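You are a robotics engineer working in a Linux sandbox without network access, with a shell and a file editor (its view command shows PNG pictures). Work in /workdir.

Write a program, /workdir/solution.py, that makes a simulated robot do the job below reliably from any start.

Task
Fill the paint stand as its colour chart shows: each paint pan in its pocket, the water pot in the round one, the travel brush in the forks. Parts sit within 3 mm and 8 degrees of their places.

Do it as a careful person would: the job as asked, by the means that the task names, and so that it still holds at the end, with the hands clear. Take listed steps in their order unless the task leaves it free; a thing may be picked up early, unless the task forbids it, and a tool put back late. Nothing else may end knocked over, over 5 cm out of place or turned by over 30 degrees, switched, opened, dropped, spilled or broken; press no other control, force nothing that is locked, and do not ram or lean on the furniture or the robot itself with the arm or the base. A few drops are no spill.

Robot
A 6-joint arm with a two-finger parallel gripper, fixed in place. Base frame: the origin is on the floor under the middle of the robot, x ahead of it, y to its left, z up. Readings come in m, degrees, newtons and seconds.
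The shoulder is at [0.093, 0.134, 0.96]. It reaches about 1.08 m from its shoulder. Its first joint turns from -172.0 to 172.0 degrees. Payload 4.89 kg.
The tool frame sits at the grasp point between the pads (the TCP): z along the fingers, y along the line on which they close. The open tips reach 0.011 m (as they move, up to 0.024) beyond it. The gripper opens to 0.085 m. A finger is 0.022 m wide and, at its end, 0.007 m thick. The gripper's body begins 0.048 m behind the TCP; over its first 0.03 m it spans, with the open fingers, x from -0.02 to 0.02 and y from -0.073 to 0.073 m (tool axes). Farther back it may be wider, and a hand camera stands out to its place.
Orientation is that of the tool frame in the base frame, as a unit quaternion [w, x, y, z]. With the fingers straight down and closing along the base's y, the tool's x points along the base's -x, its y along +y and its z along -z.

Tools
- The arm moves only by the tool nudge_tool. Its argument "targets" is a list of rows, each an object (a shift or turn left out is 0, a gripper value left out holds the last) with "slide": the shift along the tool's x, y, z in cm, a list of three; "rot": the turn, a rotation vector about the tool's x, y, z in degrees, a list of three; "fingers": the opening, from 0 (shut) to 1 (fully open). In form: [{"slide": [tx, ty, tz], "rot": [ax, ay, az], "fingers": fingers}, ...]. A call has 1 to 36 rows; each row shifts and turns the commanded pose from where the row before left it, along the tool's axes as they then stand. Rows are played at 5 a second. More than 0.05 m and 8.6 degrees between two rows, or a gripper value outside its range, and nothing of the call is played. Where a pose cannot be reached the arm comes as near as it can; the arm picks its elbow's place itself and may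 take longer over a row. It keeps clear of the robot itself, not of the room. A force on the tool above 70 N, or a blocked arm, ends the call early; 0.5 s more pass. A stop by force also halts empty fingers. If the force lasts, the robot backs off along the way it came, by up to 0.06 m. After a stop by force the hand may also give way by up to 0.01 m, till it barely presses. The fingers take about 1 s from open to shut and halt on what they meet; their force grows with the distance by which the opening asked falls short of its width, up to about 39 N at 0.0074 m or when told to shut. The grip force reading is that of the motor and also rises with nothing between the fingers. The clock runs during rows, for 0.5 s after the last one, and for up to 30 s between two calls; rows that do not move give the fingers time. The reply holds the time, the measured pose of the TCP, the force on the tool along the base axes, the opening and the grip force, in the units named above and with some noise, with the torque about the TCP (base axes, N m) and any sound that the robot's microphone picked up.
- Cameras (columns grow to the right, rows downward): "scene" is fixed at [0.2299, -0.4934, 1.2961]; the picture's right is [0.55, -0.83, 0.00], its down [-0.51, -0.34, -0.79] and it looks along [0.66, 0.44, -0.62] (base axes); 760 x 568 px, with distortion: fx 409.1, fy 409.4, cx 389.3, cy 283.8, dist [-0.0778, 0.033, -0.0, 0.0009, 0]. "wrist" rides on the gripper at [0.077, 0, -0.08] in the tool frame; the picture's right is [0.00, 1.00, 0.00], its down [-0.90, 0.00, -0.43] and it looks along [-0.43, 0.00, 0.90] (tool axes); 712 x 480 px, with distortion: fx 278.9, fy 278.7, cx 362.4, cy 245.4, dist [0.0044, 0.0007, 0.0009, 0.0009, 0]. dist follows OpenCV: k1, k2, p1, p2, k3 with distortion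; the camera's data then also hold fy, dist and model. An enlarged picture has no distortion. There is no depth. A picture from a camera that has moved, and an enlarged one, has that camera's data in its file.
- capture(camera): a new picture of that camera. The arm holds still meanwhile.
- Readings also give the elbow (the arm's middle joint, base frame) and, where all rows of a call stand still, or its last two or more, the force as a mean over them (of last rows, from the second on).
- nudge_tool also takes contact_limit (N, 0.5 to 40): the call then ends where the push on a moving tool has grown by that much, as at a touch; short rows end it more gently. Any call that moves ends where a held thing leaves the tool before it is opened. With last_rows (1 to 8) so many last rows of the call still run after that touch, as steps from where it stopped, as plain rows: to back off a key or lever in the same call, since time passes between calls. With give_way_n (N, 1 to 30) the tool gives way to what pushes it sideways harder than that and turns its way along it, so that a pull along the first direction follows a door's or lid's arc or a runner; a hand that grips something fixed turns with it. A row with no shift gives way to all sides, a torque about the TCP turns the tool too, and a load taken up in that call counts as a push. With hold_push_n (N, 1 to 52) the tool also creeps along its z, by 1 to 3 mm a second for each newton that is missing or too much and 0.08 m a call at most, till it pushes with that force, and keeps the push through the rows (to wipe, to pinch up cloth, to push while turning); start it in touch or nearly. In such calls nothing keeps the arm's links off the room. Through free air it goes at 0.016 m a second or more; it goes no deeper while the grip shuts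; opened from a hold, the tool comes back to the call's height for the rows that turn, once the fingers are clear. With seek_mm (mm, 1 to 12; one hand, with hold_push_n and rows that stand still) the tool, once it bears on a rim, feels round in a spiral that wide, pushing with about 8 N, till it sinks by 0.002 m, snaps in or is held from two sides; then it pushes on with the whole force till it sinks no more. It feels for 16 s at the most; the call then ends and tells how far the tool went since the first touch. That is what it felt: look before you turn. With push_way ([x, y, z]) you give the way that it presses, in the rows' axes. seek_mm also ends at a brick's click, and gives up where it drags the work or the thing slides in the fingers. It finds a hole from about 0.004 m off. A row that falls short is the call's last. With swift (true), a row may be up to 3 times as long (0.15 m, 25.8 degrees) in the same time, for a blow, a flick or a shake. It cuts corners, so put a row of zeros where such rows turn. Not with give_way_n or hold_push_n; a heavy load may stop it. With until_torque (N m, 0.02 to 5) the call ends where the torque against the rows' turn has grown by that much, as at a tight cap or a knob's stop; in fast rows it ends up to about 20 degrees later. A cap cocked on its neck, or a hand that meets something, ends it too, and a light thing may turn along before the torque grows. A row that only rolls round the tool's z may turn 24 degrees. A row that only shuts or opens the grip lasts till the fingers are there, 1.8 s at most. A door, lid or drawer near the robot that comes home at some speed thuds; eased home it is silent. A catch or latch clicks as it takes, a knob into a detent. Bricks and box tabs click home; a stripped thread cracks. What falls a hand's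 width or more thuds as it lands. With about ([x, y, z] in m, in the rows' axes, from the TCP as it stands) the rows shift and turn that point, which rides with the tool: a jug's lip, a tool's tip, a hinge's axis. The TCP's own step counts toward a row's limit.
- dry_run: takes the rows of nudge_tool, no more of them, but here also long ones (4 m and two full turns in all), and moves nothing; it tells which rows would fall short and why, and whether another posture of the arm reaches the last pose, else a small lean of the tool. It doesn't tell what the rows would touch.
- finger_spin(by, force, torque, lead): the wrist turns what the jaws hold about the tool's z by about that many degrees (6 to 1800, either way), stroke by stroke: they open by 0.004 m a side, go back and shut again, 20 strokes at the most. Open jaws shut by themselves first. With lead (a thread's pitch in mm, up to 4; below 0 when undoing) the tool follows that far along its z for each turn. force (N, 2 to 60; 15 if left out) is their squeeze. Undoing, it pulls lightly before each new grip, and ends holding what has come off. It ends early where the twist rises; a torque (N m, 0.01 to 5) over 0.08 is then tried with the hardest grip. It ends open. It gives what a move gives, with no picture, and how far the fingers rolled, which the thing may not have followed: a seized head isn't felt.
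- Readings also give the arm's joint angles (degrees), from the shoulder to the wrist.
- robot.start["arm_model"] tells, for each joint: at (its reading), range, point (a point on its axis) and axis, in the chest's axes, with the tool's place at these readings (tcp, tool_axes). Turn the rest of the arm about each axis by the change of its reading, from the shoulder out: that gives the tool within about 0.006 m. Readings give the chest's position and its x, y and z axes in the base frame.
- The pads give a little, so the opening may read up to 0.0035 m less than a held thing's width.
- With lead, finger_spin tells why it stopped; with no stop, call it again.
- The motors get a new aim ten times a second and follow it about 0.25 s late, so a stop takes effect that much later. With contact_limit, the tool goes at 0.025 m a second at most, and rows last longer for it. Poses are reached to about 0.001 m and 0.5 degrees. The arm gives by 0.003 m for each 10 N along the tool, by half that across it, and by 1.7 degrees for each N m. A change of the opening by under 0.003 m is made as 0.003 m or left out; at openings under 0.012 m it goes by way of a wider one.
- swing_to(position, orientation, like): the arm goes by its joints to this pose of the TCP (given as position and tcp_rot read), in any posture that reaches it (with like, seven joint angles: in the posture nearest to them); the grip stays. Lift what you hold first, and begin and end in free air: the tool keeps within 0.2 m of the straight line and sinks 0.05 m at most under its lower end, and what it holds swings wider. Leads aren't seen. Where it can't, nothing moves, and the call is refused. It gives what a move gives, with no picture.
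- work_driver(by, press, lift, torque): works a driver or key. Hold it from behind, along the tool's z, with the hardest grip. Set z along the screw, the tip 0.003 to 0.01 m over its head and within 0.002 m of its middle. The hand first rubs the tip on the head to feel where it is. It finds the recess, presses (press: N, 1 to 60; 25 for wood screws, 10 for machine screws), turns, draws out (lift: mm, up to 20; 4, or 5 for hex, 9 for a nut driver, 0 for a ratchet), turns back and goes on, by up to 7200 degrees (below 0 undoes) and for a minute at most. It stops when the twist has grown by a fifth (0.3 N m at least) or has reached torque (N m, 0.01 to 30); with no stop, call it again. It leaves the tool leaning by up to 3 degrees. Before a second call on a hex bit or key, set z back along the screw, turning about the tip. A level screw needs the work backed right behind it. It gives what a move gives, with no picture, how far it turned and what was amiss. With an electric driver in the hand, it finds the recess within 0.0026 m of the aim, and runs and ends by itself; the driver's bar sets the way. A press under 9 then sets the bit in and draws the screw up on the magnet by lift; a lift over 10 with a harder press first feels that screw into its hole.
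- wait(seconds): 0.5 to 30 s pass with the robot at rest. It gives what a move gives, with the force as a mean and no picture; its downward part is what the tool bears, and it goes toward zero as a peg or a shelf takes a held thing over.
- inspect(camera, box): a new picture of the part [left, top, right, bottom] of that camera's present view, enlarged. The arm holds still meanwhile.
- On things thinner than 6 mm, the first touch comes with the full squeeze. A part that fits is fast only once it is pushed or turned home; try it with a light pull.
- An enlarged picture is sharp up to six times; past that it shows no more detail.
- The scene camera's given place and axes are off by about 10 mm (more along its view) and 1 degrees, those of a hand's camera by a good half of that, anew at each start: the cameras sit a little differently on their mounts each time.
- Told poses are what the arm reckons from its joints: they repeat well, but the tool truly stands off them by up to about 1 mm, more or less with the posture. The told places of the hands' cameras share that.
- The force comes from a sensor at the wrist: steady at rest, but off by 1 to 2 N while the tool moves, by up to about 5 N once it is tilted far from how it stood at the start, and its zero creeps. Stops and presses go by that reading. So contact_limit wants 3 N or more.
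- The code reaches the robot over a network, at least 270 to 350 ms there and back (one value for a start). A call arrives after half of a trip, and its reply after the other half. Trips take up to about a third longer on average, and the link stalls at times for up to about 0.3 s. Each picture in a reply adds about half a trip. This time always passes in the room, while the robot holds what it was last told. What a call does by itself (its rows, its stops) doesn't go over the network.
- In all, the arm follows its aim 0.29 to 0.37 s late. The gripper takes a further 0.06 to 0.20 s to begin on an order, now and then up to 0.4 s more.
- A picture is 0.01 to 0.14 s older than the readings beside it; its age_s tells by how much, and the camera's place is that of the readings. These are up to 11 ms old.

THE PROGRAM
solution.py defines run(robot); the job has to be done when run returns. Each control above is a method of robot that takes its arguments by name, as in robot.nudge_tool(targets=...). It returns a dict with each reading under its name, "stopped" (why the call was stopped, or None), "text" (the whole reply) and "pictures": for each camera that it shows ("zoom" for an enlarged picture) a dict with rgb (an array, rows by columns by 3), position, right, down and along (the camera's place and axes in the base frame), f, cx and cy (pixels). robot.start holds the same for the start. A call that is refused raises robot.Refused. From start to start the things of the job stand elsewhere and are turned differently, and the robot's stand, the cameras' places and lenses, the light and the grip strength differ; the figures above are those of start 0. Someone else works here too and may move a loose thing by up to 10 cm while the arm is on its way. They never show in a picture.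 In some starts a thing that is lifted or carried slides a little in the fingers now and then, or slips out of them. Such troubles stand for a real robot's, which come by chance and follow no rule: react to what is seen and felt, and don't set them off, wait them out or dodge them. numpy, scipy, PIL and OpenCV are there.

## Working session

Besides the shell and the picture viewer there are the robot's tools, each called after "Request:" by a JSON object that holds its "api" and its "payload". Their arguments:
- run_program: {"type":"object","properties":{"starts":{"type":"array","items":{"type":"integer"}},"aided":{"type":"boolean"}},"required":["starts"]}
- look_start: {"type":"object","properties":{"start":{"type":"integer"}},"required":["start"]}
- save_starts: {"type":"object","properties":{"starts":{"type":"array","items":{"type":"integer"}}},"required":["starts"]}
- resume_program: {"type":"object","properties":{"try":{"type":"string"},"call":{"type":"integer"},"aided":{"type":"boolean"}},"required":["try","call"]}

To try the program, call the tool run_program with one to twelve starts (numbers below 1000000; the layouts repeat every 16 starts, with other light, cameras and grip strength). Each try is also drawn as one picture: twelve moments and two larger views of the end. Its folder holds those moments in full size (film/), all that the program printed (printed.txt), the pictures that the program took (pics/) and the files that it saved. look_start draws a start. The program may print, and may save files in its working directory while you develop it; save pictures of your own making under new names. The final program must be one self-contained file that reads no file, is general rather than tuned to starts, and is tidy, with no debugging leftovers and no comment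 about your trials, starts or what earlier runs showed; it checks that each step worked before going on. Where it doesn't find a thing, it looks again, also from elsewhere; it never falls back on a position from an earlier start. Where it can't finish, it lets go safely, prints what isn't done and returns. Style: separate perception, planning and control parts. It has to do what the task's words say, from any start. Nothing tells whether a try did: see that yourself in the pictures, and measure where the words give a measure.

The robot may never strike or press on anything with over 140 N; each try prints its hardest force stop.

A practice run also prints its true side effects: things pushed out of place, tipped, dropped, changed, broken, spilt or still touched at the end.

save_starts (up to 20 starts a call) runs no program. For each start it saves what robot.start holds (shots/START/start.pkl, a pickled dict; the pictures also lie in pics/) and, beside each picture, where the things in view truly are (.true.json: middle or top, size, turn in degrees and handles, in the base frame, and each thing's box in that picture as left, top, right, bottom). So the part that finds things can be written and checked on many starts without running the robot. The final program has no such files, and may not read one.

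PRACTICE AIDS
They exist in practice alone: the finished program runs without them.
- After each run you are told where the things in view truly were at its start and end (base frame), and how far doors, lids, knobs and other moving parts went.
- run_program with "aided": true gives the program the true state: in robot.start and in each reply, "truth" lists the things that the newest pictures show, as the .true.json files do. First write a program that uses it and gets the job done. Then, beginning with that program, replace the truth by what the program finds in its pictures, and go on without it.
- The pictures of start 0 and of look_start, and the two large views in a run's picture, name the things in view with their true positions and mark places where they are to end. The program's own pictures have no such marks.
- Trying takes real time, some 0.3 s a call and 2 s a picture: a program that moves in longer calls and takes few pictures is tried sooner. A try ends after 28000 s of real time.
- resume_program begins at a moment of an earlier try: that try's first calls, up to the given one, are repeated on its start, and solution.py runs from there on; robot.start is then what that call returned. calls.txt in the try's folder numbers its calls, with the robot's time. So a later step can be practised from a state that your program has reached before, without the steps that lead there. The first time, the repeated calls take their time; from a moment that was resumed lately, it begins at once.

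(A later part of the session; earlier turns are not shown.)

```bash
cd /workdir && cat dev/src/2_perception.py
```

```text
# =============================================================================
# Perception
# =============================================================================

GAMMA = 2.0


class View:
    """An enlarged, hence undistorted, picture of the hand camera."""

    def __init__(self, picture, tool, opening, mount_error):
        self.image = picture["rgb"].astype(np.float32)
        self.size = np.array(self.image.shape[1::-1])
        self.focal = picture["f"]
        self.centre = np.array([picture["cx"], picture["cy"]])
        self.told = camera_pose(picture)
        self.tool, self.opening = tool, opening
        self.pose = self.told @ mount_error

    @property
    def eye(self):
        return self.pose[:3, 3]

    def pixels(self, local):
        """Where points given in the camera's own axes appear."""
        return self.focal * local[..., :2] / np.maximum(local[..., 2:], 1e-3) + self.centre

    def project(self, points):
        return self.pixels(apply(inverse(self.pose), points))

    def holds(self, pixels, border=2):
        return np.all((pixels >= border) & (pixels < self.size - border), axis=-1)

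    def sample(self, pixels):
        grid = np.atleast_3d(pixels).reshape(-1, pixels.shape[-2], 2).astype(np.float32)
        colours = cv2.remap(self.image, grid, None, cv2.INTER_LINEAR, borderMode=cv2.BORDER_REPLICATE)
        return colours.reshape(pixels.shape[:-1] + (3,))

    def colour(self, points):
        return np.median(self.sample(self.project(points)), axis=0)

    def hidden(self, points, screens=(), margin=1.5 * MM):
        """Which points are out of the picture, or behind the hand or one of the screens."""
        hidden = ~self.holds(self.project(points))
        hand = [solid.moved(self.tool) for solid in Hand.fingers(self.opening) + Hand.BODY]
        for solid in hand + list(screens):
            hidden |= solid.hides(self.eye, points, margin)
        return hidden

    def ground_at(self, pixels, height):
        rays = np.c_[(pixels - self.centre) / self.focal, np.ones(len(pixels))] @ self.pose[:3, :3].T
        return self.eye + rays * (height - self.eye[2]) / np.minimum(rays[:, 2:], -0.3)


def camera_pose(picture):
    axes = np.array([picture["right"], picture["down"], picture["along"]]).T
    return frame(picture["position"], Rotation.from_matrix(axes).as_matrix())


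def patch(pose, width, length, count=7):
    """A grid of points on the xy plane of a pose."""
    x, y = np.meshgrid(np.linspace(-width / 2, width / 2, count), np.linspace(-length / 2, length / 2, count))
    return apply(pose, np.c_[x.ravel(), y.ravel(), np.zeros(x.size)])


# --- finding outlines anywhere on a level plane ------------------------------

class PlanView:
    """A picture resampled onto a level plane, as if seen from straight above."""

    def __init__(self, view, height, cell, around=None, radius=0.55):
        corners = view.ground_at(view.size * np.array([(0, 0), (0, 1), (1, 0), (1, 1)]), height)[:, :2]
        around = corners.mean(axis=0) if around is None else around[:2]
        self.low = np.maximum(corners.min(axis=0), around - radius)
        high = np.maximum(np.minimum(corners.max(axis=0), around + radius), self.low + 8 * cell)
        x, y = np.meshgrid(*(np.arange(a, b, cell) for a, b in zip(self.low, high)), indexing="ij")
        self.height, self.cell = height, cell
        self.points = np.stack([x, y, np.full_like(x, height)], axis=-1)
        pixels = view.project(self.points).astype(np.float32)
        blur = 0.45 * cell * view.focal / abs(view.eye[2] - height)
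        self.image = cv2.remap(cv2.GaussianBlur(view.image, (0, 0), blur), pixels, None,
                               cv2.INTER_LINEAR, borderMode=cv2.BORDER_REPLICATE)
        self.seen = view.holds(pixels)

    def edge_field(self):
        """Edge strength (0 to 1) and doubled edge direction as complex numbers."""
        image = np.log(self.image + 20)
        slope = cv2.Sobel(image, -1, 0, 1) + 1j * cv2.Sobel(image, -1, 1, 0)
        edges = np.mean((slope / 8) ** 2, axis=2) * self.seen
        edges = edges / (np.abs(edges) + 0.025 ** 2)
        return cv2.GaussianBlur(edges.real, (0, 0), 0.7) + 1j * cv2.GaussianBlur(edges.imag, (0, 0), 0.7)

    def search(self, pattern, yaw_range, count, allowed=True):
        """The level poses at which a flat outline meets the most edges, best first."""
        extent = np.linalg.norm(pattern.points[:, :2], axis=1).max() / self.cell
        rows, columns = self.seen.shape
        shape = [fft.next_fast_len(int(n + extent) + 2) for n in (rows, columns)]
        spectrum = fft.fft2(self.edge_field().astype(np.complex64), shape)
        best, best_yaw = np.full((rows, columns), -1.0), np.zeros((rows, columns))
        for yaw in np.arange(0, max(yaw_range, 1), min(2 / extent / DEG, 8)):
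            turned = pattern.moved(turn(Z, yaw))
            normal = turned.along[:, 1] - 1j * turned.along[:, 0]
            kernel = np.zeros(shape, np.complex64)
            np.add.at(kernel, tuple(np.round(turned.points[:, :2] / self.cell).astype(int).T), normal ** 2)
            score = fft.ifft2(spectrum * np.conj(fft.fft2(kernel))).real[:rows, :columns] / len(normal)
            best_yaw[score > best] = yaw
            best = np.maximum(best, score)
        best *= self.seen & allowed
        peaks = np.argwhere((best == maximum_filter(best, int(extent / 3) * 2 + 1)) & (best > 0.15))
        peaks = sorted(map(tuple, peaks), key=lambda peak: -best[peak])[:count]
        return [frame(self.points[peak]) @ turn(Z, best_yaw[peak]) for peak in peaks]


# --- fitting outlines to a fraction of a pixel -------------------------------

def find_edges(view, outline, reach):
    """Searches across each sample of an outline, given in the camera's axes.

    Returns the pixels of the edges, their normals, and their strengths (0 where none was found)."""
    start = view.pixels(outline.points)
    along = unit(view.pixels(outline.points + 0.1 * MM * outline.along) - start)
    normal = along[:, ::-1] * (1, -1)
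    towards = view.pixels(outline.points + 0.1 * MM * outline.across) - start
    normal *= np.where(np.sum(towards * normal, axis=1) < 0, -1, 1)[:, None]
    span = max(reach * view.focal / np.median(outline.points[:, 2]), 1.5)
    offsets = np.arange(-np.ceil(span) - 3, np.ceil(span) + 3.1, 0.5)
    track = start[:, None] + offsets[:, None] * normal[:, None]
    profile = np.mean([view.sample(track + side * along[:, None]) for side in (-2, -1, 0, 1, 2)], axis=0)
    level = profile.mean(axis=(1, 2), keepdims=True) + 1
    light = level * (profile / level) ** GAMMA / GAMMA
    slope = 2 * gaussian_filter1d(light, 1.5, axis=1, order=1)
    change = np.einsum("nsc,nc->ns", slope, outline.tint)
    change = np.where(outline.signed[:, None], change, np.abs(change))
    change = np.where(outline.tint.any(axis=1)[:, None], change, np.linalg.norm(slope, axis=2) / 1.7)
    crest = (change >= np.roll(change, 1, axis=1)) & (change >= np.roll(change, -1, axis=1))
    rating = change * crest * (np.abs(offsets) <= span) * (1 - 0.4 * (offsets / span) ** 2)
    rating /= gaussian_filter1d(profile.mean(axis=2), 1.5, axis=1) + 5
    best = np.clip(rating.argmax(axis=1), 1, len(offsets) - 2)
    index = np.arange(len(best))
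    before, peak, after = (change[index, best + k] for k in (-1, 0, 1))
    offset = offsets[best] + np.clip(0.25 * (before - after) / np.minimum(before - 2 * peak + after, -1e-6),
                                     -0.5, 0.5)
    found = (rating[index, best] > 0) & (peak > 1.0 + 0.01 * level.ravel())
    return start + offset[:, None] * normal, normal, peak * (found & view.holds(start, span + 3))


@dataclass
class Fit:
    pose: np.ndarray
    support: float          # the share of the seen outline that lies on edges
    seen: float             # the share of the outline that was in view
    contrast: float = 0.0   # like support, but faint edges count for less
    mount_step: np.ndarray = field(default_factory=lambda: np.eye(4))


def fit_outline(views, outline_from, pose, spread, reaches, screens=(), mount_spread=0.0, margin=1.5 * MM):
    """Moves a pose until the outline lies on the edges in all the views.

    spread: how far the pose may be off, along (m) and about (radians) its own axes.
    mount_spread: the same for the camera on the hand, which is then fitted too.
    reaches: how far to look for edges, round by round."""
    spreads = np.r_[spread, np.zeros(6) + mount_spread]
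    free = np.flatnonzero(spreads)
    steps = np.zeros(12)

    def in_camera(view, steps):
        return inverse(view.pose @ twist(steps[6:])) @ pose @ twist(steps[:6])

    def misses(sights, steps):
        return np.concatenate([
            np.sum((view.pixels(apply(in_camera(view, steps), points)) - edge) * normal, axis=1) * scale
            for view, points, edge, normal, scale in sights])

    for reach in reaches:
        sights, strengths, seen, total = [], [], 0, 0
        for view in views:
            local = in_camera(view, steps)
            outline = outline_from(inverse(local)[:3, 3])
            total += len(outline.points)
            outline = outline.where(~view.hidden(apply(view.pose @ local, outline.points), screens, margin))
            seen += len(outline.points)
            if len(outline.points):
                moved = outline.moved(local)
                edge, normal, strength = find_edges(view, moved, reach)
                found = strength > 0
                strengths.extend(strength[found])
                sights.append((view, outline.points[found], edge[found], normal[found],
                               moved.points[found, 2] / view.focal))
        count = len(strengths)
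        if count < 12:
            return Fit(pose, 0.0, 0.0)
        grain = np.median(np.concatenate([sight[4] for sight in sights]))
        noise = max(reach / 5, 0.4 * grain)
        trust = min(1.0, 40 * len(views) / count) / noise ** 2
        for _ in range(4):
            miss = misses(sights, steps)
            slopes = np.column_stack([(misses(sights, steps + 1e-6 * np.eye(12)[k]) - miss) / 1e-6
                                      for k in free])
            weighted = slopes.T * (trust / (1 + (miss / noise) ** 2))
            prior = 1 / spreads[free] ** 2
            steps[free] -= np.linalg.solve(weighted @ slopes + np.diag(prior),
                                           weighted @ miss + prior * steps[free])
    on_edge = np.abs(misses(sights, steps)) < max(grain, 0.65 * reaches[-1], 0.3 * MM)
    contrast = np.sum(on_edge * np.array(strengths) / np.add(strengths, 6))
    return Fit(pose @ twist(steps[:6]), on_edge.sum() / seen, seen / total, contrast / seen, twist(steps[6:]))


def spread_of(x, y, z, about_x, about_y, about_z):
    """Millimetres and degrees as a spread for fit_outline."""
    return np.array([x * MM, y * MM, z * MM, about_x * DEG, about_y * DEG, about_z * DEG])


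def narrowing(widest, narrowest=0.7):
    """Search reaches that shrink from round to round, from millimetres."""
    rounds = int(np.ceil(np.log(widest / narrowest) / np.log(1.6))) + 1
    return np.r_[np.geomspace(widest, narrowest, rounds), narrowest] * MM


# --- the stand, its chart and the boards -------------------------------------

def warmth(colours):
    """Near -1 for the blue table, about 0 for white and above that for wood."""
    return (colours[..., 0] - colours[..., 2]) / (colours[..., 0] + colours[..., 2] + 10)


def find_stand(view, height, contents=()):
    """The pose of the stand, wherever it is in a view, or None."""
    plan = PlanView(view, height, 2 * MM)
    wood = cv2.blur(warmth(plan.image), (31, 31)) > 0.08
    pattern = Outline.join(Stand.empty_recesses(contents) + [Stand.BORDER])
    fits = [fit_outline([view], partial(Stand.outline, contents=contents), pose, spread_of(9, 9, 20, 0.7, 0.7, 5),
                        narrowing(6, 1.2)) for pose in plan.search(pattern, 360, 6, wood)]
    fits = [fit for fit in fits if fit.support > 0.7 and fit.seen > 0.25]
    return max(fits, key=lambda fit: fit.support * np.sqrt(fit.seen)).pose if fits else None


def see_stand(view, near, contents, screens):
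    """The pose of the stand if a view shows it within a few millimetres of this one, or None."""
    fits = [fit_outline([view], partial(Stand.outline, contents=contents), near,
                        spread_of(reach, reach, 0.3, 0.15, 0.15, reach / 2), narrowing(reach, 0.8), screens)
            for reach in (2, 5)]
    best = fits[1] if fits[1].support > fits[0].support + 0.05 else fits[0]
    return best.pose if best.support > 0.68 and best.seen > 0.1 else None


def calibrate(views, stands):
    """Fits the stand and the camera's mount to views from different sides, and corrects the views.

    stands: the stand's pose as each view alone gives it. Returns its pose, or None if they disagree."""
    def disagreement(steps):
        mount, stand = twist(steps[:6]), stands[0] @ twist(steps[6:])
        gaps = [inverse(stand) @ view.pose @ mount @ inverse(view.pose) @ seen
                for view, seen in zip(views, stands)]
        return np.concatenate([np.r_[gap[:3, 3] / MM, 2 * rotation_between(np.eye(4), gap)] for gap in gaps])

    steps = least_squares(disagreement, np.zeros(12), x_scale=MM, loss="soft_l1").x
    for view in views:
        view.pose = view.pose @ twist(steps[:6])
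    fit = fit_outline(views, Stand.outline, stands[0] @ twist(steps[6:]), spread_of(9, 9, 9, 1, 1, 2),
                      narrowing(2.5), mount_spread=spread_of(5, 5, 5, 1, 1, 1))
    for view in views:
        view.pose = view.pose @ fit.mount_step
    checks = [fit_outline([view], Stand.outline, fit.pose, spread_of(1, 1, 1, 0.3, 0.3, 0.3), narrowing(1.2))
              for view in views]
    agreed = all(check.support > 0.75 and distance(check.pose, fit.pose) < 1.5 * MM for check in checks)
    return fit.pose if agreed else None


def find_boards(view, height, screens):
    plan = PlanView(view, height, 2.5 * MM)
    wood = cv2.blur(warmth(plan.image), (41, 41)) > 0
    boards = []
    for pose in plan.search(Board.PATTERN, 90, 8, wood):
        fit = fit_outline([view], Board.outline, pose, spread_of(9, 9, 0, 0, 0, 5), narrowing(8, 2), screens)
        if fit.support > 0.7 and fit.seen > 0.4 and all(distance(fit.pose, b) > 0.1 for b in boards):
            boards.append(fit.pose)
    return boards


def find_clutter(views, around, screens):
    """The points of the table round a place, 5 mm apart, that are seen not to be bare."""
    points = patch(frame(around), 0.6, 0.6, 121)
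    votes = sum(np.where(warmth(view.sample(view.project(points))) < -0.2, 1, -1) * ~view.hidden(points, screens)
                for view in views)
    return points[votes < 0]


def shade(colour, white):
    """A colour as numbers that depend little on the light: lightness and two chromas."""
    red, green, blue = np.minimum(colour / white, 1.2)
    level = max(red, green, blue) + 0.25
    return np.array([0.3 * (red + green + blue), (red - green) / level, ((red + green) / 2 - blue) / level])


def read_chart(views, stand):
    """The shades of the chart's swatches, in the order of the pockets (None if unseen)."""
    shades = []
    for swatch in Stand.SWATCHES:
        pose = stand @ Stand.CHART @ swatch
        paint = patch(pose, 16 * MM, 24 * MM)
        paper = np.vstack([patch(pose @ shift(x=side * 15.5 * MM), 2 * MM, 24 * MM) for side in (-1, 1)])
        readings = [shade(view.colour(paint), view.colour(paper)) for view in views
                    if unit(apply(inverse(pose), view.eye))[2] > 0.15
                    and not view.hidden(np.vstack([paint, paper]), margin=4 * MM).any()]
        shades.append(np.median(readings, axis=0) if readings else None)
    return shades


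# --- the loose parts ---------------------------------------------------------

@dataclass
class Sighting:
    pose: np.ndarray
    support: float
    shade: np.ndarray = None


MISMATCH = 0.3      # from here on, a sighting is not taken for a part


def mismatch_of(sighting, shade):
    """How badly a sighting suits a part: a pan by its shade, the others by their outline."""
    return MISMATCH * (1 - sighting.support) if shade is None else np.linalg.norm(sighting.shade - shade)


def body_colour_suits(shape, colours):
    """The brush is dark and not warm; pans and pot are white."""
    if shape is Brush:
        return (colours[..., 0] < colours[..., 2] + 8) & (colours.max(axis=-1) < 170)
    return colours.min(axis=-1) > 0.68 * colours.max(axis=-1)


def paint_colour(view, pose):
    return view.colour(patch(pose @ shift(z=Pan.HEIGHT), 9 * MM, 16 * MM))


def pan_shade(view, pose):
    """The shade of the paint, or None unless it is even and has a white rim."""
    top = pose @ shift(z=Pan.HEIGHT)
    paint = view.sample(view.project(patch(top, 13 * MM, 23 * MM)))
    rim = Outline.rectangle(18.1 * MM, 29.1 * MM, ANY_CHANGE).points
    rim = view.sample(view.project(apply(top, rim)))
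    colour = np.median(paint, axis=0)
    white = rim[np.argsort(rim.min(axis=1))[len(rim) // 2:]].mean(axis=0)
    even = np.percentile(np.abs(paint - colour).max(axis=1), 80) < 30
    framed = np.percentile(rim.min(axis=1), 25) > colour.min() + 15 and white.min() > 0.68 * white.max()
    return shade(colour, white) if even and framed else None


def see_pan(view, pose, spread, reaches, screens=()):
    fit = fit_outline([view], partial(Pan.paint_outline, paint_colour(view, pose)), pose, spread, reaches,
                      screens, margin=0.0)
    paint = pan_shade(view, fit.pose) if fit.support > 0.75 and fit.seen > 0.8 else None
    return None if paint is None else Sighting(fit.pose, fit.support, paint)


def see_pot(view, pose, spread, reaches, screens=()):
    fit = fit_outline([view], Pot.outline, pose, spread * (1, 1, 1, 1, 1, 0), reaches, screens)
    rim = apply(fit.pose @ shift(z=Pot.HEIGHT), Outline.circle(16.5 * MM, ANY_CHANGE).points)
    white = body_colour_suits(Pot, view.colour(rim))
    return Sighting(fit.pose, fit.support) if white and fit.support > 0.6 and fit.seen > 0.5 else None


def see_brush(view, pose, spread, reaches, screens=()):
    fit = fit_outline([view], Brush.outline, pose, spread * (1, 1, 1, 0, 1, 1), reaches, screens)
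    dark = body_colour_suits(Brush, view.colour(patch(fit.pose, 80 * MM, 6 * MM)))
    return Sighting(fit.pose, fit.support) if dark and fit.support > 0.6 and fit.seen > 0.5 else None


SEE = {Pan: see_pan, Pot: see_pot, Brush: see_brush}


def see_resting(view, shape, near, rest_heights, screens):
    """A sighting of an upright part at about this pose, or None.

    Its size tells its distance only roughly; of rest_heights(pose), the heights
    at which it could rest at that place, the nearest is taken if it is near."""
    sighting = SEE[shape](view, near, spread_of(9, 9, 15, 0, 0, 8), narrowing(2.5, 0.8), screens)
    if sighting:
        ray = apply(sighting.pose, shape.PATTERN_HEIGHT * Z) - view.eye
        shares = [(rest - sighting.pose[2, 3]) / ray[2] for rest in rest_heights(sighting.pose)]
        share = min(shares, key=abs)
        if abs(share) < 0.055:
            sighting.pose = frame(share * ray) @ sighting.pose
    return sighting


def find_parts(view, shape, height, rest_heights, screens, around=None, radius=0.3):
    """Sightings of upright parts of one shape whose origin lies at about this height."""
    plan = PlanView(view, height + shape.PATTERN_HEIGHT, 1 * MM, around, radius)
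    allowed = shape is not Brush or body_colour_suits(Brush, cv2.blur(plan.image, (5, 5)))
    sightings = []
    for pose in plan.search(shape.PATTERN, shape.YAW_RANGE, 24 if shape is Pan else 4, allowed):
        sighting = see_resting(view, shape, raised(pose, -shape.PATTERN_HEIGHT), rest_heights, screens)
        if sighting and all(distance(sighting.pose, other.pose) > 12 * MM for other in sightings):
            sightings.append(sighting)
    return sightings


# --- parts that have fallen, and may lie in any way --------------------------

def fit_freely(views, shape, pose, screens):
    spin = {Pan: (1, 1, 1), Pot: (1, 1, 0), Brush: (0, 1, 1)}[shape]
    return fit_outline(views, shape.outline, pose, spread_of(6, 6, 6, *np.multiply(spin, 12)), narrowing(3.5, 1),
                       screens, margin=0.0)


def body_colours(view, shape, pose):
    """The colours just inside a part's outline."""
    outline = shape.outline(apply(inverse(pose), view.eye))
    return view.sample(view.project(apply(pose, outline.points - 0.6 * MM * outline.across)))


def guess_fallen(view, shape, ground, screens):
    """Poses at which one view shows something with the outline of a part, the likeliest first."""
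    fits = []
    for attitude in shape.ATTITUDES:
        lying = attitude @ inverse(shape.SOLID.pose)
        pattern = shape.outline(apply(inverse(lying), Z)).moved(lying)
        level = pattern.points[:, 2].mean()
        plan = PlanView(view, ground - shape.SOLID.moved(lying).bottom() + level, 1 * MM, radius=0.3)
        upright_pan = shape is Pan and attitude is shape.ATTITUDES[0]
        allowed = upright_pan or body_colour_suits(shape, cv2.blur(plan.image, (5, 5)))
        fits += [fit_freely([view], shape, raised(pose, -level) @ lying, screens)
                 for pose in plan.search(pattern, 360 if shape is Brush else 180, 10, allowed)]
    return [fit.pose for fit in sorted(fits, key=lambda fit: -fit.contrast) if fit.support > 0.65 and fit.seen > 0.5
            and body_colour_suits(shape, body_colours(view, shape, fit.pose)).mean() > 0.25]


def right_way_up(views, shape, pose, shade_wanted):
    """The pose, or the same turned over, whichever has the paint or the bore where the views show it."""
    middle = shape.SOLID.pose
    poses = [pose, pose @ middle @ turn(Y, 180) @ inverse(middle)]
    votes = 0.0
    for view, (side, candidate) in itertools.product(views, zip((1, -1), poses)):
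        top = candidate @ shift(z=shape.HEIGHT)
        facing = unit(apply(inverse(top), view.eye))[2]
        if facing > 0.25:
            colours = body_colours(view, shape, pose)
            white = colours[np.argsort(colours.min(axis=1))[-len(colours) // 6]]
            seen = shade(view.colour(patch(top, 9 * MM, 16 * MM)), white)
            if shape is Pan:
                blank = np.linalg.norm(seen - (np.clip(seen[0], 0.45, 1), 0, 0))
                votes += side * facing * (blank - np.linalg.norm(seen - shade_wanted))
            else:
                bore = Outline.circle(Pot.BORE, LIGHTER).moved(inverse(view.pose) @ top)
                votes += side * facing * (np.mean(find_edges(view, bore, MM)[2] > 4) - 0.4)
    return poses[int(votes < 0)]


def see_fallen(views, shape, shade_wanted, guesses, eye, screens):
    """The pose of a part that lies about as guessed from this eye, out of views from several sides; or None."""
    middle = shape.SOLID.pose
    tilts = [np.eye(4)] + [turn(axis, angle) for axis in (Y, X)[:1 + (shape is not Brush)]
                           for angle in ((-10, 10) if shape is Brush else (-25, 25))]
    fits = [fit_freely(views, shape, frame(depth * MM * unit(guess[:3, 3] - eye)) @ guess @ middle @ tilt
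                       @ inverse(middle), screens)
            for guess, depth, tilt in itertools.product(guesses, (0, -7, 7, -14, 14), tilts)]
    best = max(fits, key=lambda fit: fit.contrast * np.sqrt(fit.seen))
    if best.support < 0.7 or best.seen < 0.4:
        return None
    return best.pose if shape is Brush else right_way_up(views, shape, best.pose, shade_wanted)


# --- parts between the fingers -----------------------------------------------

def see_in_hand(view, shape, expected):
    """The pose of a held part, which may have slid or pivoted between the pads; or None."""
    upright = inverse(frame(expected[:3, 3], view.tool[:3, :3])) @ expected

    def fit_from(start, spread, reaches, **options):
        outline = shape.outline if shape is not Pan else partial(
            Pan.held_outline, paint_colour(view, start @ upright), **options)
        return fit_outline([view], lambda eye: outline(apply(inverse(upright), eye)).moved(upright), start,
                           spread, reaches, margin=0.0)

    as_taken = expected @ inverse(upright)
    best = fit_from(as_taken, spread_of(2, 1, 0.8, 0.3, 1, 0.7), narrowing(2, 0.8))
    if best.support < 0.88 or shape is Brush:
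        slid = [as_taken @ shift(x, 0, z) @ turn(Y, pitch) for x, z, pitch
                in itertools.product(np.arange(-shape.SLIDE, shape.SLIDE + MM, 3 * MM), (0, 4 * MM), (0, -10, 10))]
        rival = max((fit_from(start, spread_of(4, 1, 3, 0.5, 10, 1), narrowing(3, 0.8)) for start in slid),
                    key=lambda fit: fit.contrast * (fit.seen > 0.3))
        best = rival if rival.contrast > best.contrast + 0.04 else best
    if best.support < 0.6:
        return None
    if shape is Pan:
        fine = fit_from(best.pose, spread_of(2, 1, 1.5, 0.3, 2, 0.5), narrowing(1, 0.5), near_end_only=True)
        best = fine if fine.support > 0.85 else best
    return best.pose @ upright
```

```bash
cd /workdir && cat dev/src/3_planning.py
```

```text
# =============================================================================
# Planning
# =============================================================================

class Chain:
    """What the arm can reach, from the model that the robot gives of itself."""

    def __init__(self, start):
        model = start["arm_model"]
        points, axes = np.array(model["point"]), np.array(model["axis"])
        side = axes[1]
        upper, fore = (np.linalg.norm(np.cross(b - a, side)) for a, b in (points[[1, 3]], points[[3, 4]]))
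        self.base = np.array(start["chest position"]) + points[0] + points[1, 2] * Z
        self.offset = (points[5] - points[0]) @ side
        self.forward = abs((points[6] - points[5]) @ axes[5])
        self.hand = (np.array(model["tcp"]) - points[5]) @ axes[6]
        self.stretch = upper + fore
        self.roll_limit = model["range"][6][1] - 2.0

    def wrist(self, position, direction):
        """The reach left over, and the tool's x at the middle of the last joint's range."""
        centre = position - self.hand * direction - self.base
        swing = np.arctan2(centre[1], centre[0]) - np.arcsin(min(self.offset / np.hypot(*centre[:2]), 1))
        side = np.array([-np.sin(swing), np.cos(swing), 0])
        outward = unit(np.cross(direction, side))
        return self.stretch - np.linalg.norm(centre - self.forward * outward - self.offset * side), -outward

    def slack(self, tool):
        return self.wrist(tool[:3, 3], tool[:3, 2])[0]

    def roll(self, tool):
        """The angle of the last joint."""
        middle = self.wrist(tool[:3, 3], tool[:3, 2])[1]
        return np.arctan2(tool[:3, 0] @ np.cross(tool[:3, 2], middle), tool[:3, 0] @ middle) / DEG

    def reaches(self, tool, slack=6 * MM):
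        return self.slack(tool) > slack and abs(self.roll(tool)) < self.roll_limit

    def keeps_wrist_back(self, tool):
        """Whether a hand that leans far has its wrist on the robot's side, clear of the bench."""
        return tool[2, 2] < -0.8 or angle_between(tool[:3, 2] * (1, 1, 0), (tool[:3, 3] - self.base) * (1, 1, 0)) < 65

    def with_margin(self):
        """The same arm with less reach, to plan with something in hand."""
        chain = copy.copy(self)
        chain.stretch, chain.roll_limit = self.stretch - 8 * MM, self.roll_limit - 4
        return chain

    def tool_at(self, position, direction, roll):
        middle = self.wrist(position, direction)[1]
        return frame(position, np.c_[middle, np.cross(direction, middle), direction]) @ turn(Z, roll)

    def between(self, start, goal, share):
        """A pose on the way from start to goal, on which the last joint turns evenly."""
        mixed = start + share * (goal - start)
        roll = self.roll(start) + share * (self.roll(goal) - self.roll(start))
        return self.tool_at(mixed[:3, 3], unit(mixed[:3, 2]), roll)

    def eased(self, tool, slack=8 * MM):
        """The pose itself, or with the fingers leaning outward as far as the reach asks."""
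        position, direction = tool[:3, 3], tool[:3, 2]
        outward = unit((position - self.base) * (1, 1, 0))
        while self.wrist(position, direction)[0] < slack and direction @ outward < 0.7:
            direction = unit(direction + DEG * outward)
        return self.tool_at(position, direction, np.clip(self.roll(tool), -self.roll_limit, self.roll_limit))


@dataclass(eq=False)
class Part:
    name: str
    shape: type
    seat: np.ndarray                # its place in the stand's frame
    shade: np.ndarray = None
    pose: np.ndarray = None         # None while it is not known where it is
    seated: bool = False

    @property
    def solid(self):
        return self.shape.SOLID.moved(self.pose)

    @property
    def tilt(self):
        return angle_between(self.pose[:3, 2], Z)

    def forget(self):
        self.pose, self.seated = None, False


class Scene:
    """What is known of the things on the table."""

    def __init__(self):
        self.stand, self.table = None, None
        self.boards, self.rests = [], []
        sunk = shift(z=-Stand.POCKET_DEPTH)
        self.parts = [Part(f"pan {k % 5 + 1} of the {('back', 'front')[k // 5]} row", Pan, pocket @ sunk)
                      for k, pocket in enumerate(Stand.POCKETS)]
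        self.parts += [Part("the water pot", Pot, Stand.ROUND_POCKET @ sunk),
                       Part("the travel brush", Brush, Stand.BRUSH_SEAT)]

    def set_stand(self, stand):
        self.stand = stand
        self.table = Stand.BASE_SOLID.moved(stand).bottom()

    def move_stand(self, stand):
        for part in self.parts:
            if part.seated:
                part.pose = stand @ inverse(self.stand) @ part.pose
        self.stand = stand

    def note_board(self, board):
        """Takes a board in if a loose part lies on it and it is not the stand."""
        laden = any(Board.SOLID.moved(board).distance(part.pose[None, :3, 3])[0] < 6 * MM
                    for part in self.missing() if part.pose is not None)
        if laden and Stand.BASE_SOLID.moved(self.stand).distance(board[None, :3, 3])[0] > 0.06:
            self.boards = [other for other in self.boards if distance(other, board) > 0.14] + [board]

    def note_part(self, part, pose):
        offset, angle = self.seat_error(part, pose)
        part.pose, part.seated = pose, bool(np.linalg.norm(offset) < 1.8 * MM and angle < 4)
        ground = self.surfaces(pose[:3, 3])[-1]
        if part.shape is Brush and ground < self.stand[2, 3] - MM and abs(pose[2, 3] - ground - Brush.REST_HEIGHT) < MM:
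            self.rests = [rest.moved(pose) for rest in Brush.REST_SOLIDS]

    def contents(self):
        return [(k, part.shape, inverse(self.stand) @ part.pose) for k, part in enumerate(self.parts) if part.seated]

    def missing(self):
        return [part for part in self.parts if not part.seated]

    def part_solids(self, without=()):
        return [part.solid for part in self.parts if part.pose is not None and part not in without]

    def chart(self):
        return Stand.CHART_SOLID.moved(self.stand)

    def slabs(self):
        return [Stand.BASE_SOLID.moved(self.stand)] + [Board.SOLID.moved(board) for board in self.boards]

    def obstacles(self, without=()):
        table = Solid(shift(z=self.table - 0.1), np.array([3, 3, 0.1]))
        forks = [fork.moved(self.stand) for fork in Stand.FORK_SOLIDS]
        return [table, self.chart()] + self.slabs() + forks + self.rests + self.part_solids(without)

    def screens(self, part):
        """What may hide a part. The grounds are taken a little low, so that they do not hide its foot."""
        return [solid.moved(shift(z=-1.5 * MM)) for solid in self.obstacles([part])]

    def surfaces(self, point):
        """The heights that the ground under a point may have; a board may not have been seen yet."""
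        for slab in self.slabs():
            local = apply(inverse(slab.pose), point)
            if np.all(np.abs(local[:2]) < slab.half[:2]):
                return [apply(slab.pose, (local[0], local[1], slab.half[2]))[2]]
        return [self.table, self.table + Board.THICK]

    def usual_heights(self):
        """Each shape, and the height of its origin where it is laid out."""
        top = self.table + Board.THICK
        return [(Pan, top), (Pot, top), (Brush, top + Brush.REST_HEIGHT)]

    def rest_heights(self, shape, pose):
        """The heights at which a part could rest at the place of this pose."""
        surfaces = self.surfaces(pose[:3, 3])
        if shape is Brush:
            return [surface + Brush.RADIUS for surface in surfaces] + [surfaces[-1] + Brush.REST_HEIGHT]
        seats = [(self.stand @ part.seat)[:3, 3] for part in self.parts if part.shape is shape]
        return [seat[2] for seat in seats if np.linalg.norm((seat - pose[:3, 3])[:2]) < 5 * MM] or surfaces

    def lies_level(self, part):
        heights = np.array(self.rest_heights(part.shape, part.pose))
        return part.tilt < 4 and np.abs(heights - part.pose[2, 3]).min() < 1.5 * MM

    def seat_error(self, part, pose):
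        """How far a pose is from the part's place: the shift in the stand's axes, and the angle."""
        local = inverse(self.stand @ part.seat) @ pose
        angle = angle_between(local[:3, 0], X) if part.shape is Brush else angle_between(local[:3, 2], Z)
        if part.shape is Pan:
            angle = max(angle, 90 - abs(90 - angle_between(local[:3, 1], Y)))
        return local[:3, 3], angle


def clearance(tools, opening, solids, load=None, enough=0.03):
    """The least room between the solids and the hand (with its load) at any of the poses."""
    points, extra = Hand.skin(round(opening, 3))
    if load is not None:
        carried = load.skin(5 * MM)
        points, extra = np.vstack([points, carried]), np.r_[extra, np.zeros(len(carried))]
    points, extra = np.vstack([apply(tool, points) for tool in tools]), np.tile(extra, len(tools))
    least = enough
    for solid in solids:
        corners = solid.corners()
        near = np.all((points > corners.min(axis=0) - enough) & (points < corners.max(axis=0) + enough), axis=1)
        if near.any():
            least = min(least, np.min(solid.distance(points[near]) - extra[near]))
    return least


def poses_along(chain, waypoints):
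    """Poses close together on the way through the waypoints."""
    poses = waypoints[:1]
    for start, goal in zip(waypoints, waypoints[1:]):
        count = int(distance(start, goal) / 0.015 + abs(chain.roll(goal) - chain.roll(start)) / 10) + 1
        poses += [chain.between(start, goal, share) for share in np.arange(1, count + 1) / count]
    return poses


def route(chain, start, goal, stand, room_at):
    """Waypoints to a goal: up, across at the lowest height that is clear, and down.

    room_at(poses): the least clearance of the hand and its load at these poses."""
    def way_up(end, height):
        """Straight up, or first away from the chart if that leans over the hand."""
        away = stand[:3, 1] * np.sign(apply(inverse(stand @ Stand.CHART), end[:3, 3])[2]) * -1
        ways = []
        for step in (0, 0.03, 0.06):
            out = chain.eased(frame(step * away) @ end) if step else end
            ways.append([end, out, chain.eased(raised(out, height - out[2, 3])) if height > out[2, 3] + MM else out])
            if room_at(poses_along(chain, ways[-1])) >= min(room_at([end]) - MM, 4 * MM):
                return ways[-1]
        return ways[0]

    for height in max(start[2, 3], goal[2, 3]) + np.arange(0, 0.2, 0.012):
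        up, down = way_up(start, height), way_up(goal, height)[::-1]
        wanted = np.clip(room_at([up[-1], down[0]]) - MM, 2 * MM, 10 * MM)
        if room_at(poses_along(chain, [up[-1], down[0]])) >= wanted:
            break
    return up[1:] + down


# --- where to look from ------------------------------------------------------

def viewpoint(chain, mount, target, direction, roll, away):
    """A tool pose from which the camera has a target in the clear part of its picture."""
    sight = mount[:3, 3] + away * unit(mount[:3, :3] @ (0, -0.3, 1))
    tool = frame(target)
    for _ in range(3):
        tool = chain.tool_at(tool[:3, 3], direction, roll)
        tool[:3, 3] = target - tool[:3, :3] @ sight
    return tool


def overhead_viewpoint(chain, mount, target, away, roll=0.0):
    """The most upright viewpoint within reach."""
    outward = unit((target - chain.base) * (1, 1, 0))
    for lean in np.arange(0, 45, 2) * DEG:
        tool = viewpoint(chain, mount, target, np.sin(lean) * outward - np.cos(lean) * Z, roll, away)
        if chain.reaches(tool, 12 * MM):
            return tool
    return None


def side_viewpoints(chain, mount, scene, target, count=3):
    """Viewpoints that have a spot in sight from directions as different as can be."""
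    leans = [apply(turn(Z, around) @ turn(Y, lean), -Z) for lean in (12, 24, 34) for around in range(0, 360, 30)]
    tools = [viewpoint(chain, mount, target, direction, roll, 0.25)
             for direction, roll in itertools.product(leans, (0, -90, 90))]
    tools = [tool for tool in tools if chain.reaches(tool, 12 * MM)
             and apply(tool, Hand.skin(Hand.WIDEST)[0])[:, 2].min() > scene.table + 0.1
             and not scene.chart().hides((tool @ mount)[:3, 3], target[None], 12 * MM)[0]
             and clearance([tool], Hand.WIDEST, [scene.chart()]) > 15 * MM]
    chosen, sights = [], [-Z]
    while tools and len(chosen) < count:
        ways = [target - (tool @ mount)[:3, 3] for tool in tools]
        best = int(np.argmax([min(angle_between(way, sight) for sight in sights) for way in ways]))
        chosen.append(tools.pop(best))
        sights = sights[len(chosen) == 1:] + [ways[best]]
    return sorted(chosen, key=chain.roll)


def calibration_viewpoints(chain, mount, stand, count=6):
    """Viewpoints of the stand that between them pin down the camera's mount best."""
    leans = [-Z] + [apply(turn(Z, around) @ turn(Y, lean), -Z)
                    for lean in (12, 24) for around in range(0, 360, 45)]
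    candidates = []
    for direction, roll in itertools.product(leans, range(-150, 151, 50)):
        tool = viewpoint(chain, mount, apply(stand, 0.015 * Y), direction, roll, 0.29)
        camera = inverse(stand) @ tool @ mount
        lowest = apply(tool, Hand.skin(Hand.WIDEST)[0])[:, 2].min()
        if (chain.reaches(tool, 15 * MM) and unit(apply(inverse(Stand.CHART), camera[:3, 3]))[2] > 0.1
                and lowest > stand[2, 3] + Stand.CHART_HEIGHT + 10 * MM):
            rotation = camera[:3, :3]
            lever = np.cross(camera[:3, 3], rotation.T).T
            slopes = np.c_[np.block([[rotation, lever], [np.zeros((3, 3)), rotation]]), -np.eye(6)]
            slopes /= spread_of(0.2, 0.2, 0.3, 0.15, 0.15, 0.1)[:, None]
            candidates.append((tool, slopes.T @ slopes))
    chosen, known = [], np.diag(1 / np.tile(spread_of(10, 10, 10, 2, 2, 2), 2) ** 2)
    while candidates and len(chosen) < count:
        doubt = [np.diag(np.linalg.inv(known + gain))[[0, 1, 2, 6, 7, 8]].sum() for _, gain in candidates]
        tool, gain = candidates.pop(int(np.argmin(doubt)))
        chosen.append(tool)
        known = known + gain
    return sorted(chosen, key=chain.roll)


# --- how to hold the parts ---------------------------------------------------

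@dataclass
class Hold:
    """A way to have a part between the fingers."""
    held: np.ndarray        # the part's pose in the tool frame
    width: float
    pivot: float            # the height on the part about which the hand may roll
    cost: float
    attitude: np.ndarray = field(default_factory=lambda: np.eye(4))     # in which the part is set down

    def tool(self, part_pose, roll=0.0):
        pivot = shift(z=self.pivot)
        lean = turn(unit(np.cross(self.held[1, :3], Z)), roll)
        return part_pose @ pivot @ lean @ inverse(pivot) @ inverse(self.held)


def holds(width, tips, headings, slides, pitches, cost=0.0):
    """Holds with the finger tips at this height on the part, slid along it and pitched (mm, degrees)."""
    found = []
    for heading, slide, pitch in itertools.product(headings, slides, pitches):
        height = tips + 9 * MM * abs(np.sin(pitch * DEG)) * (tips > 0)
        tool = (shift(z=height) @ pointing_down(heading) @ shift(x=slide * MM) @ turn(Y, pitch)
                @ shift(z=-Hand.reach(width)))
        found.append(Hold(inverse(tool), width, max(tips, 0), cost + 0.25 * abs(pitch) + 0.15 * abs(slide)))
    return found


def either_way(*values):
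    return (0,) + tuple(sign * value for value in values for sign in (-1, 1))


@dataclass
class Handling:
    """How one shape is handled."""
    direct: list            # holds that can bring it into its seat
    turns: tuple            # about its upright, which leave it as it was
    rolls: tuple            # of the hand across the pads, which do no harm
    round_in_pads: bool     # so that the hand may roll at the seat as well
    sinks: float            # between first touch and seat


PITCHES = either_way(3, 6, 10, 15)
HANDLING = {
    Pan: Handling(holds(Pan.WIDTH, 7 * MM, [90], either_way(3), PITCHES),
                  (0, 180), either_way(2, 4), False, Stand.POCKET_DEPTH),
    Pot: Handling(holds(2 * Pot.RADIUS, 15 * MM, [0], [0], PITCHES),
                  tuple(range(0, 360, 20)), (0,), False, Stand.POCKET_DEPTH),
    Brush: Handling(holds(2 * Brush.RADIUS, -7 * MM, [0, 180], [0], PITCHES)
                    + holds(2 * Brush.RADIUS, -3 * MM, [0, 180], [0], either_way(3), cost=2),
                    (0,), either_way(4, 8, 13, 18, 24), True, 8 * MM)}


def landing_cost(shape, attitude):
    """How far from upright a part let go in this attitude comes to rest, and how hard it falls."""
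    up = attitude[2, :3]
    lean = np.abs(up) / shape.SOLID.half
    face = int(np.argmax(lean))
    if lean[face] < 1.7 * np.sort(lean)[1]:
        return np.inf
    return (40 if face < 2 else 0 if up[2] > 0 else 80) + 0.2 * np.arccos(min(abs(up[face]), 1)) / DEG


def awkward_holds(shape, pose):
    """Holds that only get a part out of a tight place, or turn a fallen one towards upright."""
    if shape is Brush:
        return holds(2 * Brush.RADIUS, -3 * MM, [0, 180], either_way(12, 30), either_way(4))
    found = []
    sides = [(np.eye(4), way * axis) for axis in (X, Y, Z) for way in (-1, 1)]
    if shape is Pot:
        sides = [(turn(Z, angle), X) for angle in HANDLING[Pot].turns]
    for (spin, axis), pitch, slide in itertools.product(sides, either_way(8, 16, 24, 32), either_way(6)):
        middle = pose @ shape.SOLID.pose @ spin
        across, width = middle[:3, :3] @ axis, 2 * shape.SOLID.half @ np.abs(axis)
        if abs(across[2]) > 0.55 or (slide and shape is Pot):
            continue
        down = unit(across * across[2] - Z)
        tips = frame(middle[:3, 3], np.c_[np.cross(across, down), across, down]) @ shift(x=slide * MM)
        tool = tips @ turn(Y, pitch) @ shift(z=-Hand.reach(width))
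        held = inverse(tool) @ pose @ spin
        attitudes = {lean: frame(rotation=(pointing_down(0) @ turn(Y, lean) @ held)[:3, :3])
                     for lean in range(-32, 57, 8)}
        costs = {lean: landing_cost(shape, attitude) + 0.05 * abs(lean) for lean, attitude in attitudes.items()}
        for lean in sorted(costs, key=costs.get)[:2]:
            found.append(Hold(held @ inverse(spin), width, shape.HEIGHT / 2, costs[lean] + 0.15 * abs(pitch)
                              + 0.5 * abs(slide) + 20 * abs(across[2]), attitudes[lean] @ inverse(spin)))
    return [hold for hold in found if hold.cost < np.inf]


@dataclass
class Stop:
    """Where the hand takes a part or lets it go."""
    hold: Hold
    pose: np.ndarray        # of the part
    roll: float
    opening: float
    cost: float

    @property
    def tool(self):
        return self.hold.tool(self.pose, self.roll)


def way_out(tool):
    """From a pose straight up, then back along the fingers."""
    lifted = raised(tool, 10 * MM)
    return [tool, lifted, lifted @ shift(z=-12 * MM), lifted @ shift(z=-25 * MM)]


def best_stop(chain, hold, poses, rolls, gaps, solids, roll_now=0.0, limit=np.inf):
    """The cheapest way to have the hand at one of the poses of a part, or None."""
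    stops = []
    for roll, pose in itertools.product(rolls, poses):
        tool = hold.tool(pose, roll)
        if chain.reaches(tool):
            cost = abs(roll) * (0.6 if hold.pivot else 0.2) + abs(chain.roll(tool) - roll_now) / 300
            stops += [Stop(hold, pose, roll, hold.width + gap, cost + 0.3 * (gaps[0] - gap) / MM) for gap in gaps]
    best = None
    for stop in sorted(stops, key=lambda stop: stop.cost):
        if stop.cost >= limit:
            break
        way = way_out(stop.tool)
        if all(chain.reaches(tool, 3 * MM) for tool in way) and clearance(way[:1], stop.opening, solids) > MM:
            room = clearance(way, stop.opening, solids, enough=5 * MM)
            stop.cost += 1.2 * max(4.5 - room / MM, 0)
            if room > MM and stop.cost < limit:
                best, limit = stop, stop.cost
    return best


def alike(shape, pose):
    return [pose @ turn(Z, angle) for angle in HANDLING[shape].turns]


def seat_stop(chain, stand, part, hold, roll_now=0.0):
    """How to bring a held part into its seat; the seats are spaced to let the fingers in."""
    handling = HANDLING[part.shape]
    solids = [solid.moved(stand) for solid in [Stand.CHART_SOLID] + Stand.FORK_SOLIDS]
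    camera_in_front = [stand @ seat for seat in alike(part.shape, part.seat) if hold.tool(seat)[1, 0] < 0.2]
    return best_stop(chain, hold, camera_in_front, handling.rolls if handling.round_in_pads else (0,),
                     (5 * MM,), solids, roll_now)


def lowest_point(shape, pose):
    return shape.SOLID.moved(pose).skin(3 * MM)[:, 2].min()


def open_stop(chain, scene, part, hold, poses, rolls, roll_now, limit=np.inf):
    """How to take a part, or set it down, away from its seat. Its ground may be all but touched."""
    ground = lowest_point(part.shape, poses[0]) + 2 * MM
    solids = [solid.moved(shift(z=-3 * MM)) if solid.corners()[:, 2].max() < ground else solid
              for solid in scene.obstacles(without=[part])]
    poses = [pose for pose in poses if not scene.chart().hides(
        apply(hold.tool(pose), Hand.CAMERA.pose[:3, 3]), pose[None, :3, 3], 5 * MM)[0]]
    return best_stop(chain, hold, poses, rolls, np.array([10, 7, 5]) * MM, solids, roll_now, limit)


def plan_transfer(chain, scene, part, pose, roll_now, limit=np.inf):
    """The pick from which a part at this pose gets into its seat most easily, or None."""
    handling, best = HANDLING[part.shape], None
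    for hold in sorted(handling.direct, key=lambda hold: hold.cost):
        place = seat_stop(chain, scene.stand, part, hold) if hold.cost < limit else None
        if place:
            spent = hold.cost + place.cost
            between = (roll_now + chain.roll(place.tool)) / 2
            pick = open_stop(chain, scene, part, hold, alike(part.shape, pose), handling.rolls, between, limit - spent)
            if pick:
                best, limit = pick, spent + pick.cost
    return best


def easiest(chain, scene, parts, roll_now):
    """The first of the parts that lies free, or else the one that is least hemmed in."""
    costs = []
    for part in parts:
        pick = part.pose is not None and part.tilt < 30 and plan_transfer(chain, scene, part, part.pose, roll_now)
        if part.pose is None or part.tilt >= 30 or (pick and pick.cost < 1.5):
            return part
        costs.append(pick.cost if pick else np.inf)
    return parts[int(np.argmin(costs))]


def plan_rescue(chain, scene, part, roll_now):
    """Any pick that gets a part out of where it lies and lets it be set down better, or None."""
    handling, picks, limit = HANDLING[part.shape], [], np.inf
    for hold in sorted(awkward_holds(part.shape, part.pose), key=lambda hold: hold.cost):
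        rolls = handling.rolls + (-9, 9, -14, 14) if part.tilt < 30 else (0,)
        pick = hold.cost < limit and open_stop(chain, scene, part, hold, [part.pose], rolls, roll_now, limit - hold.cost)
        if pick and plan_set_down(chain, scene, part, hold, pick.tool, choosy=False):
            picks.append(pick)
            limit = hold.cost + pick.cost
    return picks[-1] if picks else None


def plan_set_down(chain, scene, part, hold, tool, choosy=True):
    """Where to leave a held part, if possible so that it can be taken afresh for its seat; or None."""
    handling, shape = HANDLING[part.shape], part.shape
    spots = [apply(board, (x, y, 0)) for board in scene.boards
             for x, y in itertools.product(np.linspace(-0.055, 0.055, 5), repeat=2)]
    spots.sort(key=lambda spot: np.linalg.norm(spot - tool[:3, 3]))
    spots += [] if shape is Brush else [apply(scene.stand, Stand.FREE_SPOT)]
    others = [scene.chart()] + scene.rests + scene.part_solids([part])
    lying = raised(hold.attitude, -lowest_point(shape, hold.attitude))
    now = bearing(tool[:3, 1]) - bearing(hold.tool(lying)[:3, 1])
    poses = (frame(spot) @ turn(Z, now + yaw) @ lying for spot in spots for yaw in either_way(30, 60, 90, 120, 150))
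    poses = (pose for pose in poses if chain.keeps_wrist_back(hold.tool(pose)) and min(
        other.distance(shape.SOLID.moved(pose).skin(8 * MM)).min() for other in others) > 14 * MM)
    if shape is Brush:
        poses = itertools.chain([scene.stand @ part.seat @ shift(x=x * MM) for x in (6, -6, 12, -12, -20)], poses)
    fallback = None
    for pose in poses:
        stop = open_stop(chain, scene, part, hold, [pose], handling.rolls if handling.round_in_pads else (0,),
                         chain.roll(tool), limit=6)
        if stop and not choosy:
            return stop
        level = frame(pose[:3, 3]) @ turn(Z, bearing(pose[:3, 1]) - 90)
        if stop and plan_transfer(chain.with_margin(), scene, part, level, 0.0, limit=8):
            return stop
        fallback = fallback or stop
    return fallback


# --- sliding the stand when the arm cannot get at its seats ------------------

def out_of_reach(chain, stand, parts, dearest=np.inf):
    """The first of the parts whose seat no hold up to this cost reaches, or None."""
    for part in parts:
        if not any(seat_stop(chain, stand, part, hold) for hold in HANDLING[part.shape].direct if hold.cost < dearest):
            return part
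    return None


def sliding(stand, goal):
    """Poses of the stand on its way over the table to a goal."""
    way, yaw = goal[:3, 3] - stand[:3, 3], bearing((goal @ inverse(stand))[:3, 0])
    count = int(np.linalg.norm(way) / 0.02 + abs(yaw) / 6) + 2
    return [frame(stand[:3, 3] + share * way * (1, 1, 0)) @ turn(Z, share * yaw) @ frame(rotation=stand[:3, :3])
            for share in np.linspace(0, 1, count)]


def slide_is_free(scene, way):
    """Whether the stand comes no nearer to the boards and loose parts than it safely may."""
    loose = scene.part_solids(without=[part for part in scene.parts if part.seated])
    loose = [solid for solid in loose if Stand.BASE_SOLID.moved(scene.stand).distance(solid.corners()).min() > 2 * MM]
    skin = np.vstack([Stand.BASE_SOLID.skin(15 * MM), Stand.CHART_SOLID.skin(25 * MM)])
    rooms = [min([solid.distance(apply(pose, skin)).min() for solid in scene.slabs()[1:] + loose], default=1)
             for pose in way]
    return min(rooms) > min(rooms[0] - MM, 5 * MM)


def plan_pinch(chain, way):
    """The tool pose, in the stand's frame, that holds the chart's top edge all along a way; or None."""
    options = itertools.product(either_way(30, 60, 90), either_way(15, 30), (0, 180))
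    for x, pitch, side in sorted(options, key=lambda option: abs(option[0]) / 3 + abs(option[1])):
        tips = Stand.CHART @ shift(x * MM, Stand.CHART_HEIGHT - 24 * MM, -Stand.CHART_THICK / 2)
        pinch = tips @ turn(X, 90) @ turn(Z, side) @ turn(Y, pitch) @ shift(z=-Hand.reach(Stand.CHART_THICK))
        tools = [pose @ pinch @ shift(z=-back) for pose in way for back in (0, PINCH_BACK)]
        if all(map(chain.reaches, tools)) and np.ptp([chain.roll(tool) for tool in tools]) < 120:
            return pinch
    return None


PINCH_BACK = 50 * MM


def plan_slide(chain, scene, clutter):
    """The nearest pose of the stand, over bare table, at which all open seats are in easy reach; or None."""
    chain, parts = chain.with_margin(), scene.missing()
    footprint = Solid(np.eye(4), Stand.BASE_SOLID.half + (3 * MM, 3 * MM, 1))
    clutter = clutter[footprint.moved(scene.stand).distance(clutter) > 0]
    moves = itertools.product(np.arange(-14, 15) * 0.01, np.arange(-8, 9) * 0.01, range(-45, 46, 5))
    costs = {move: 100 * np.hypot(*move[:2]) + abs(move[2]) / 5 for move in moves}
    best, least = None, np.inf
    for x, y, yaw in sorted(costs, key=costs.get):
        if costs[x, y, yaw] >= least:
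            break
        goal = frame(scene.stand[:3, 3] + (x, y, 0)) @ turn(Z, yaw) @ frame(rotation=scene.stand[:3, :3])
        hardest = out_of_reach(chain, goal, parts, dearest=1)
        if hardest:
            parts.sort(key=lambda part: part is not hardest)
            continue
        way = sliding(scene.stand, goal)
        swept = np.any([footprint.moved(pose).distance(clutter) < 0 for pose in way], axis=0)
        cost = costs[x, y, yaw] + 0.1 * swept.sum()
        if cost < least and slide_is_free(scene, way) and plan_pinch(chain, way) is not None:
            best, least = goal, cost
    return best
```

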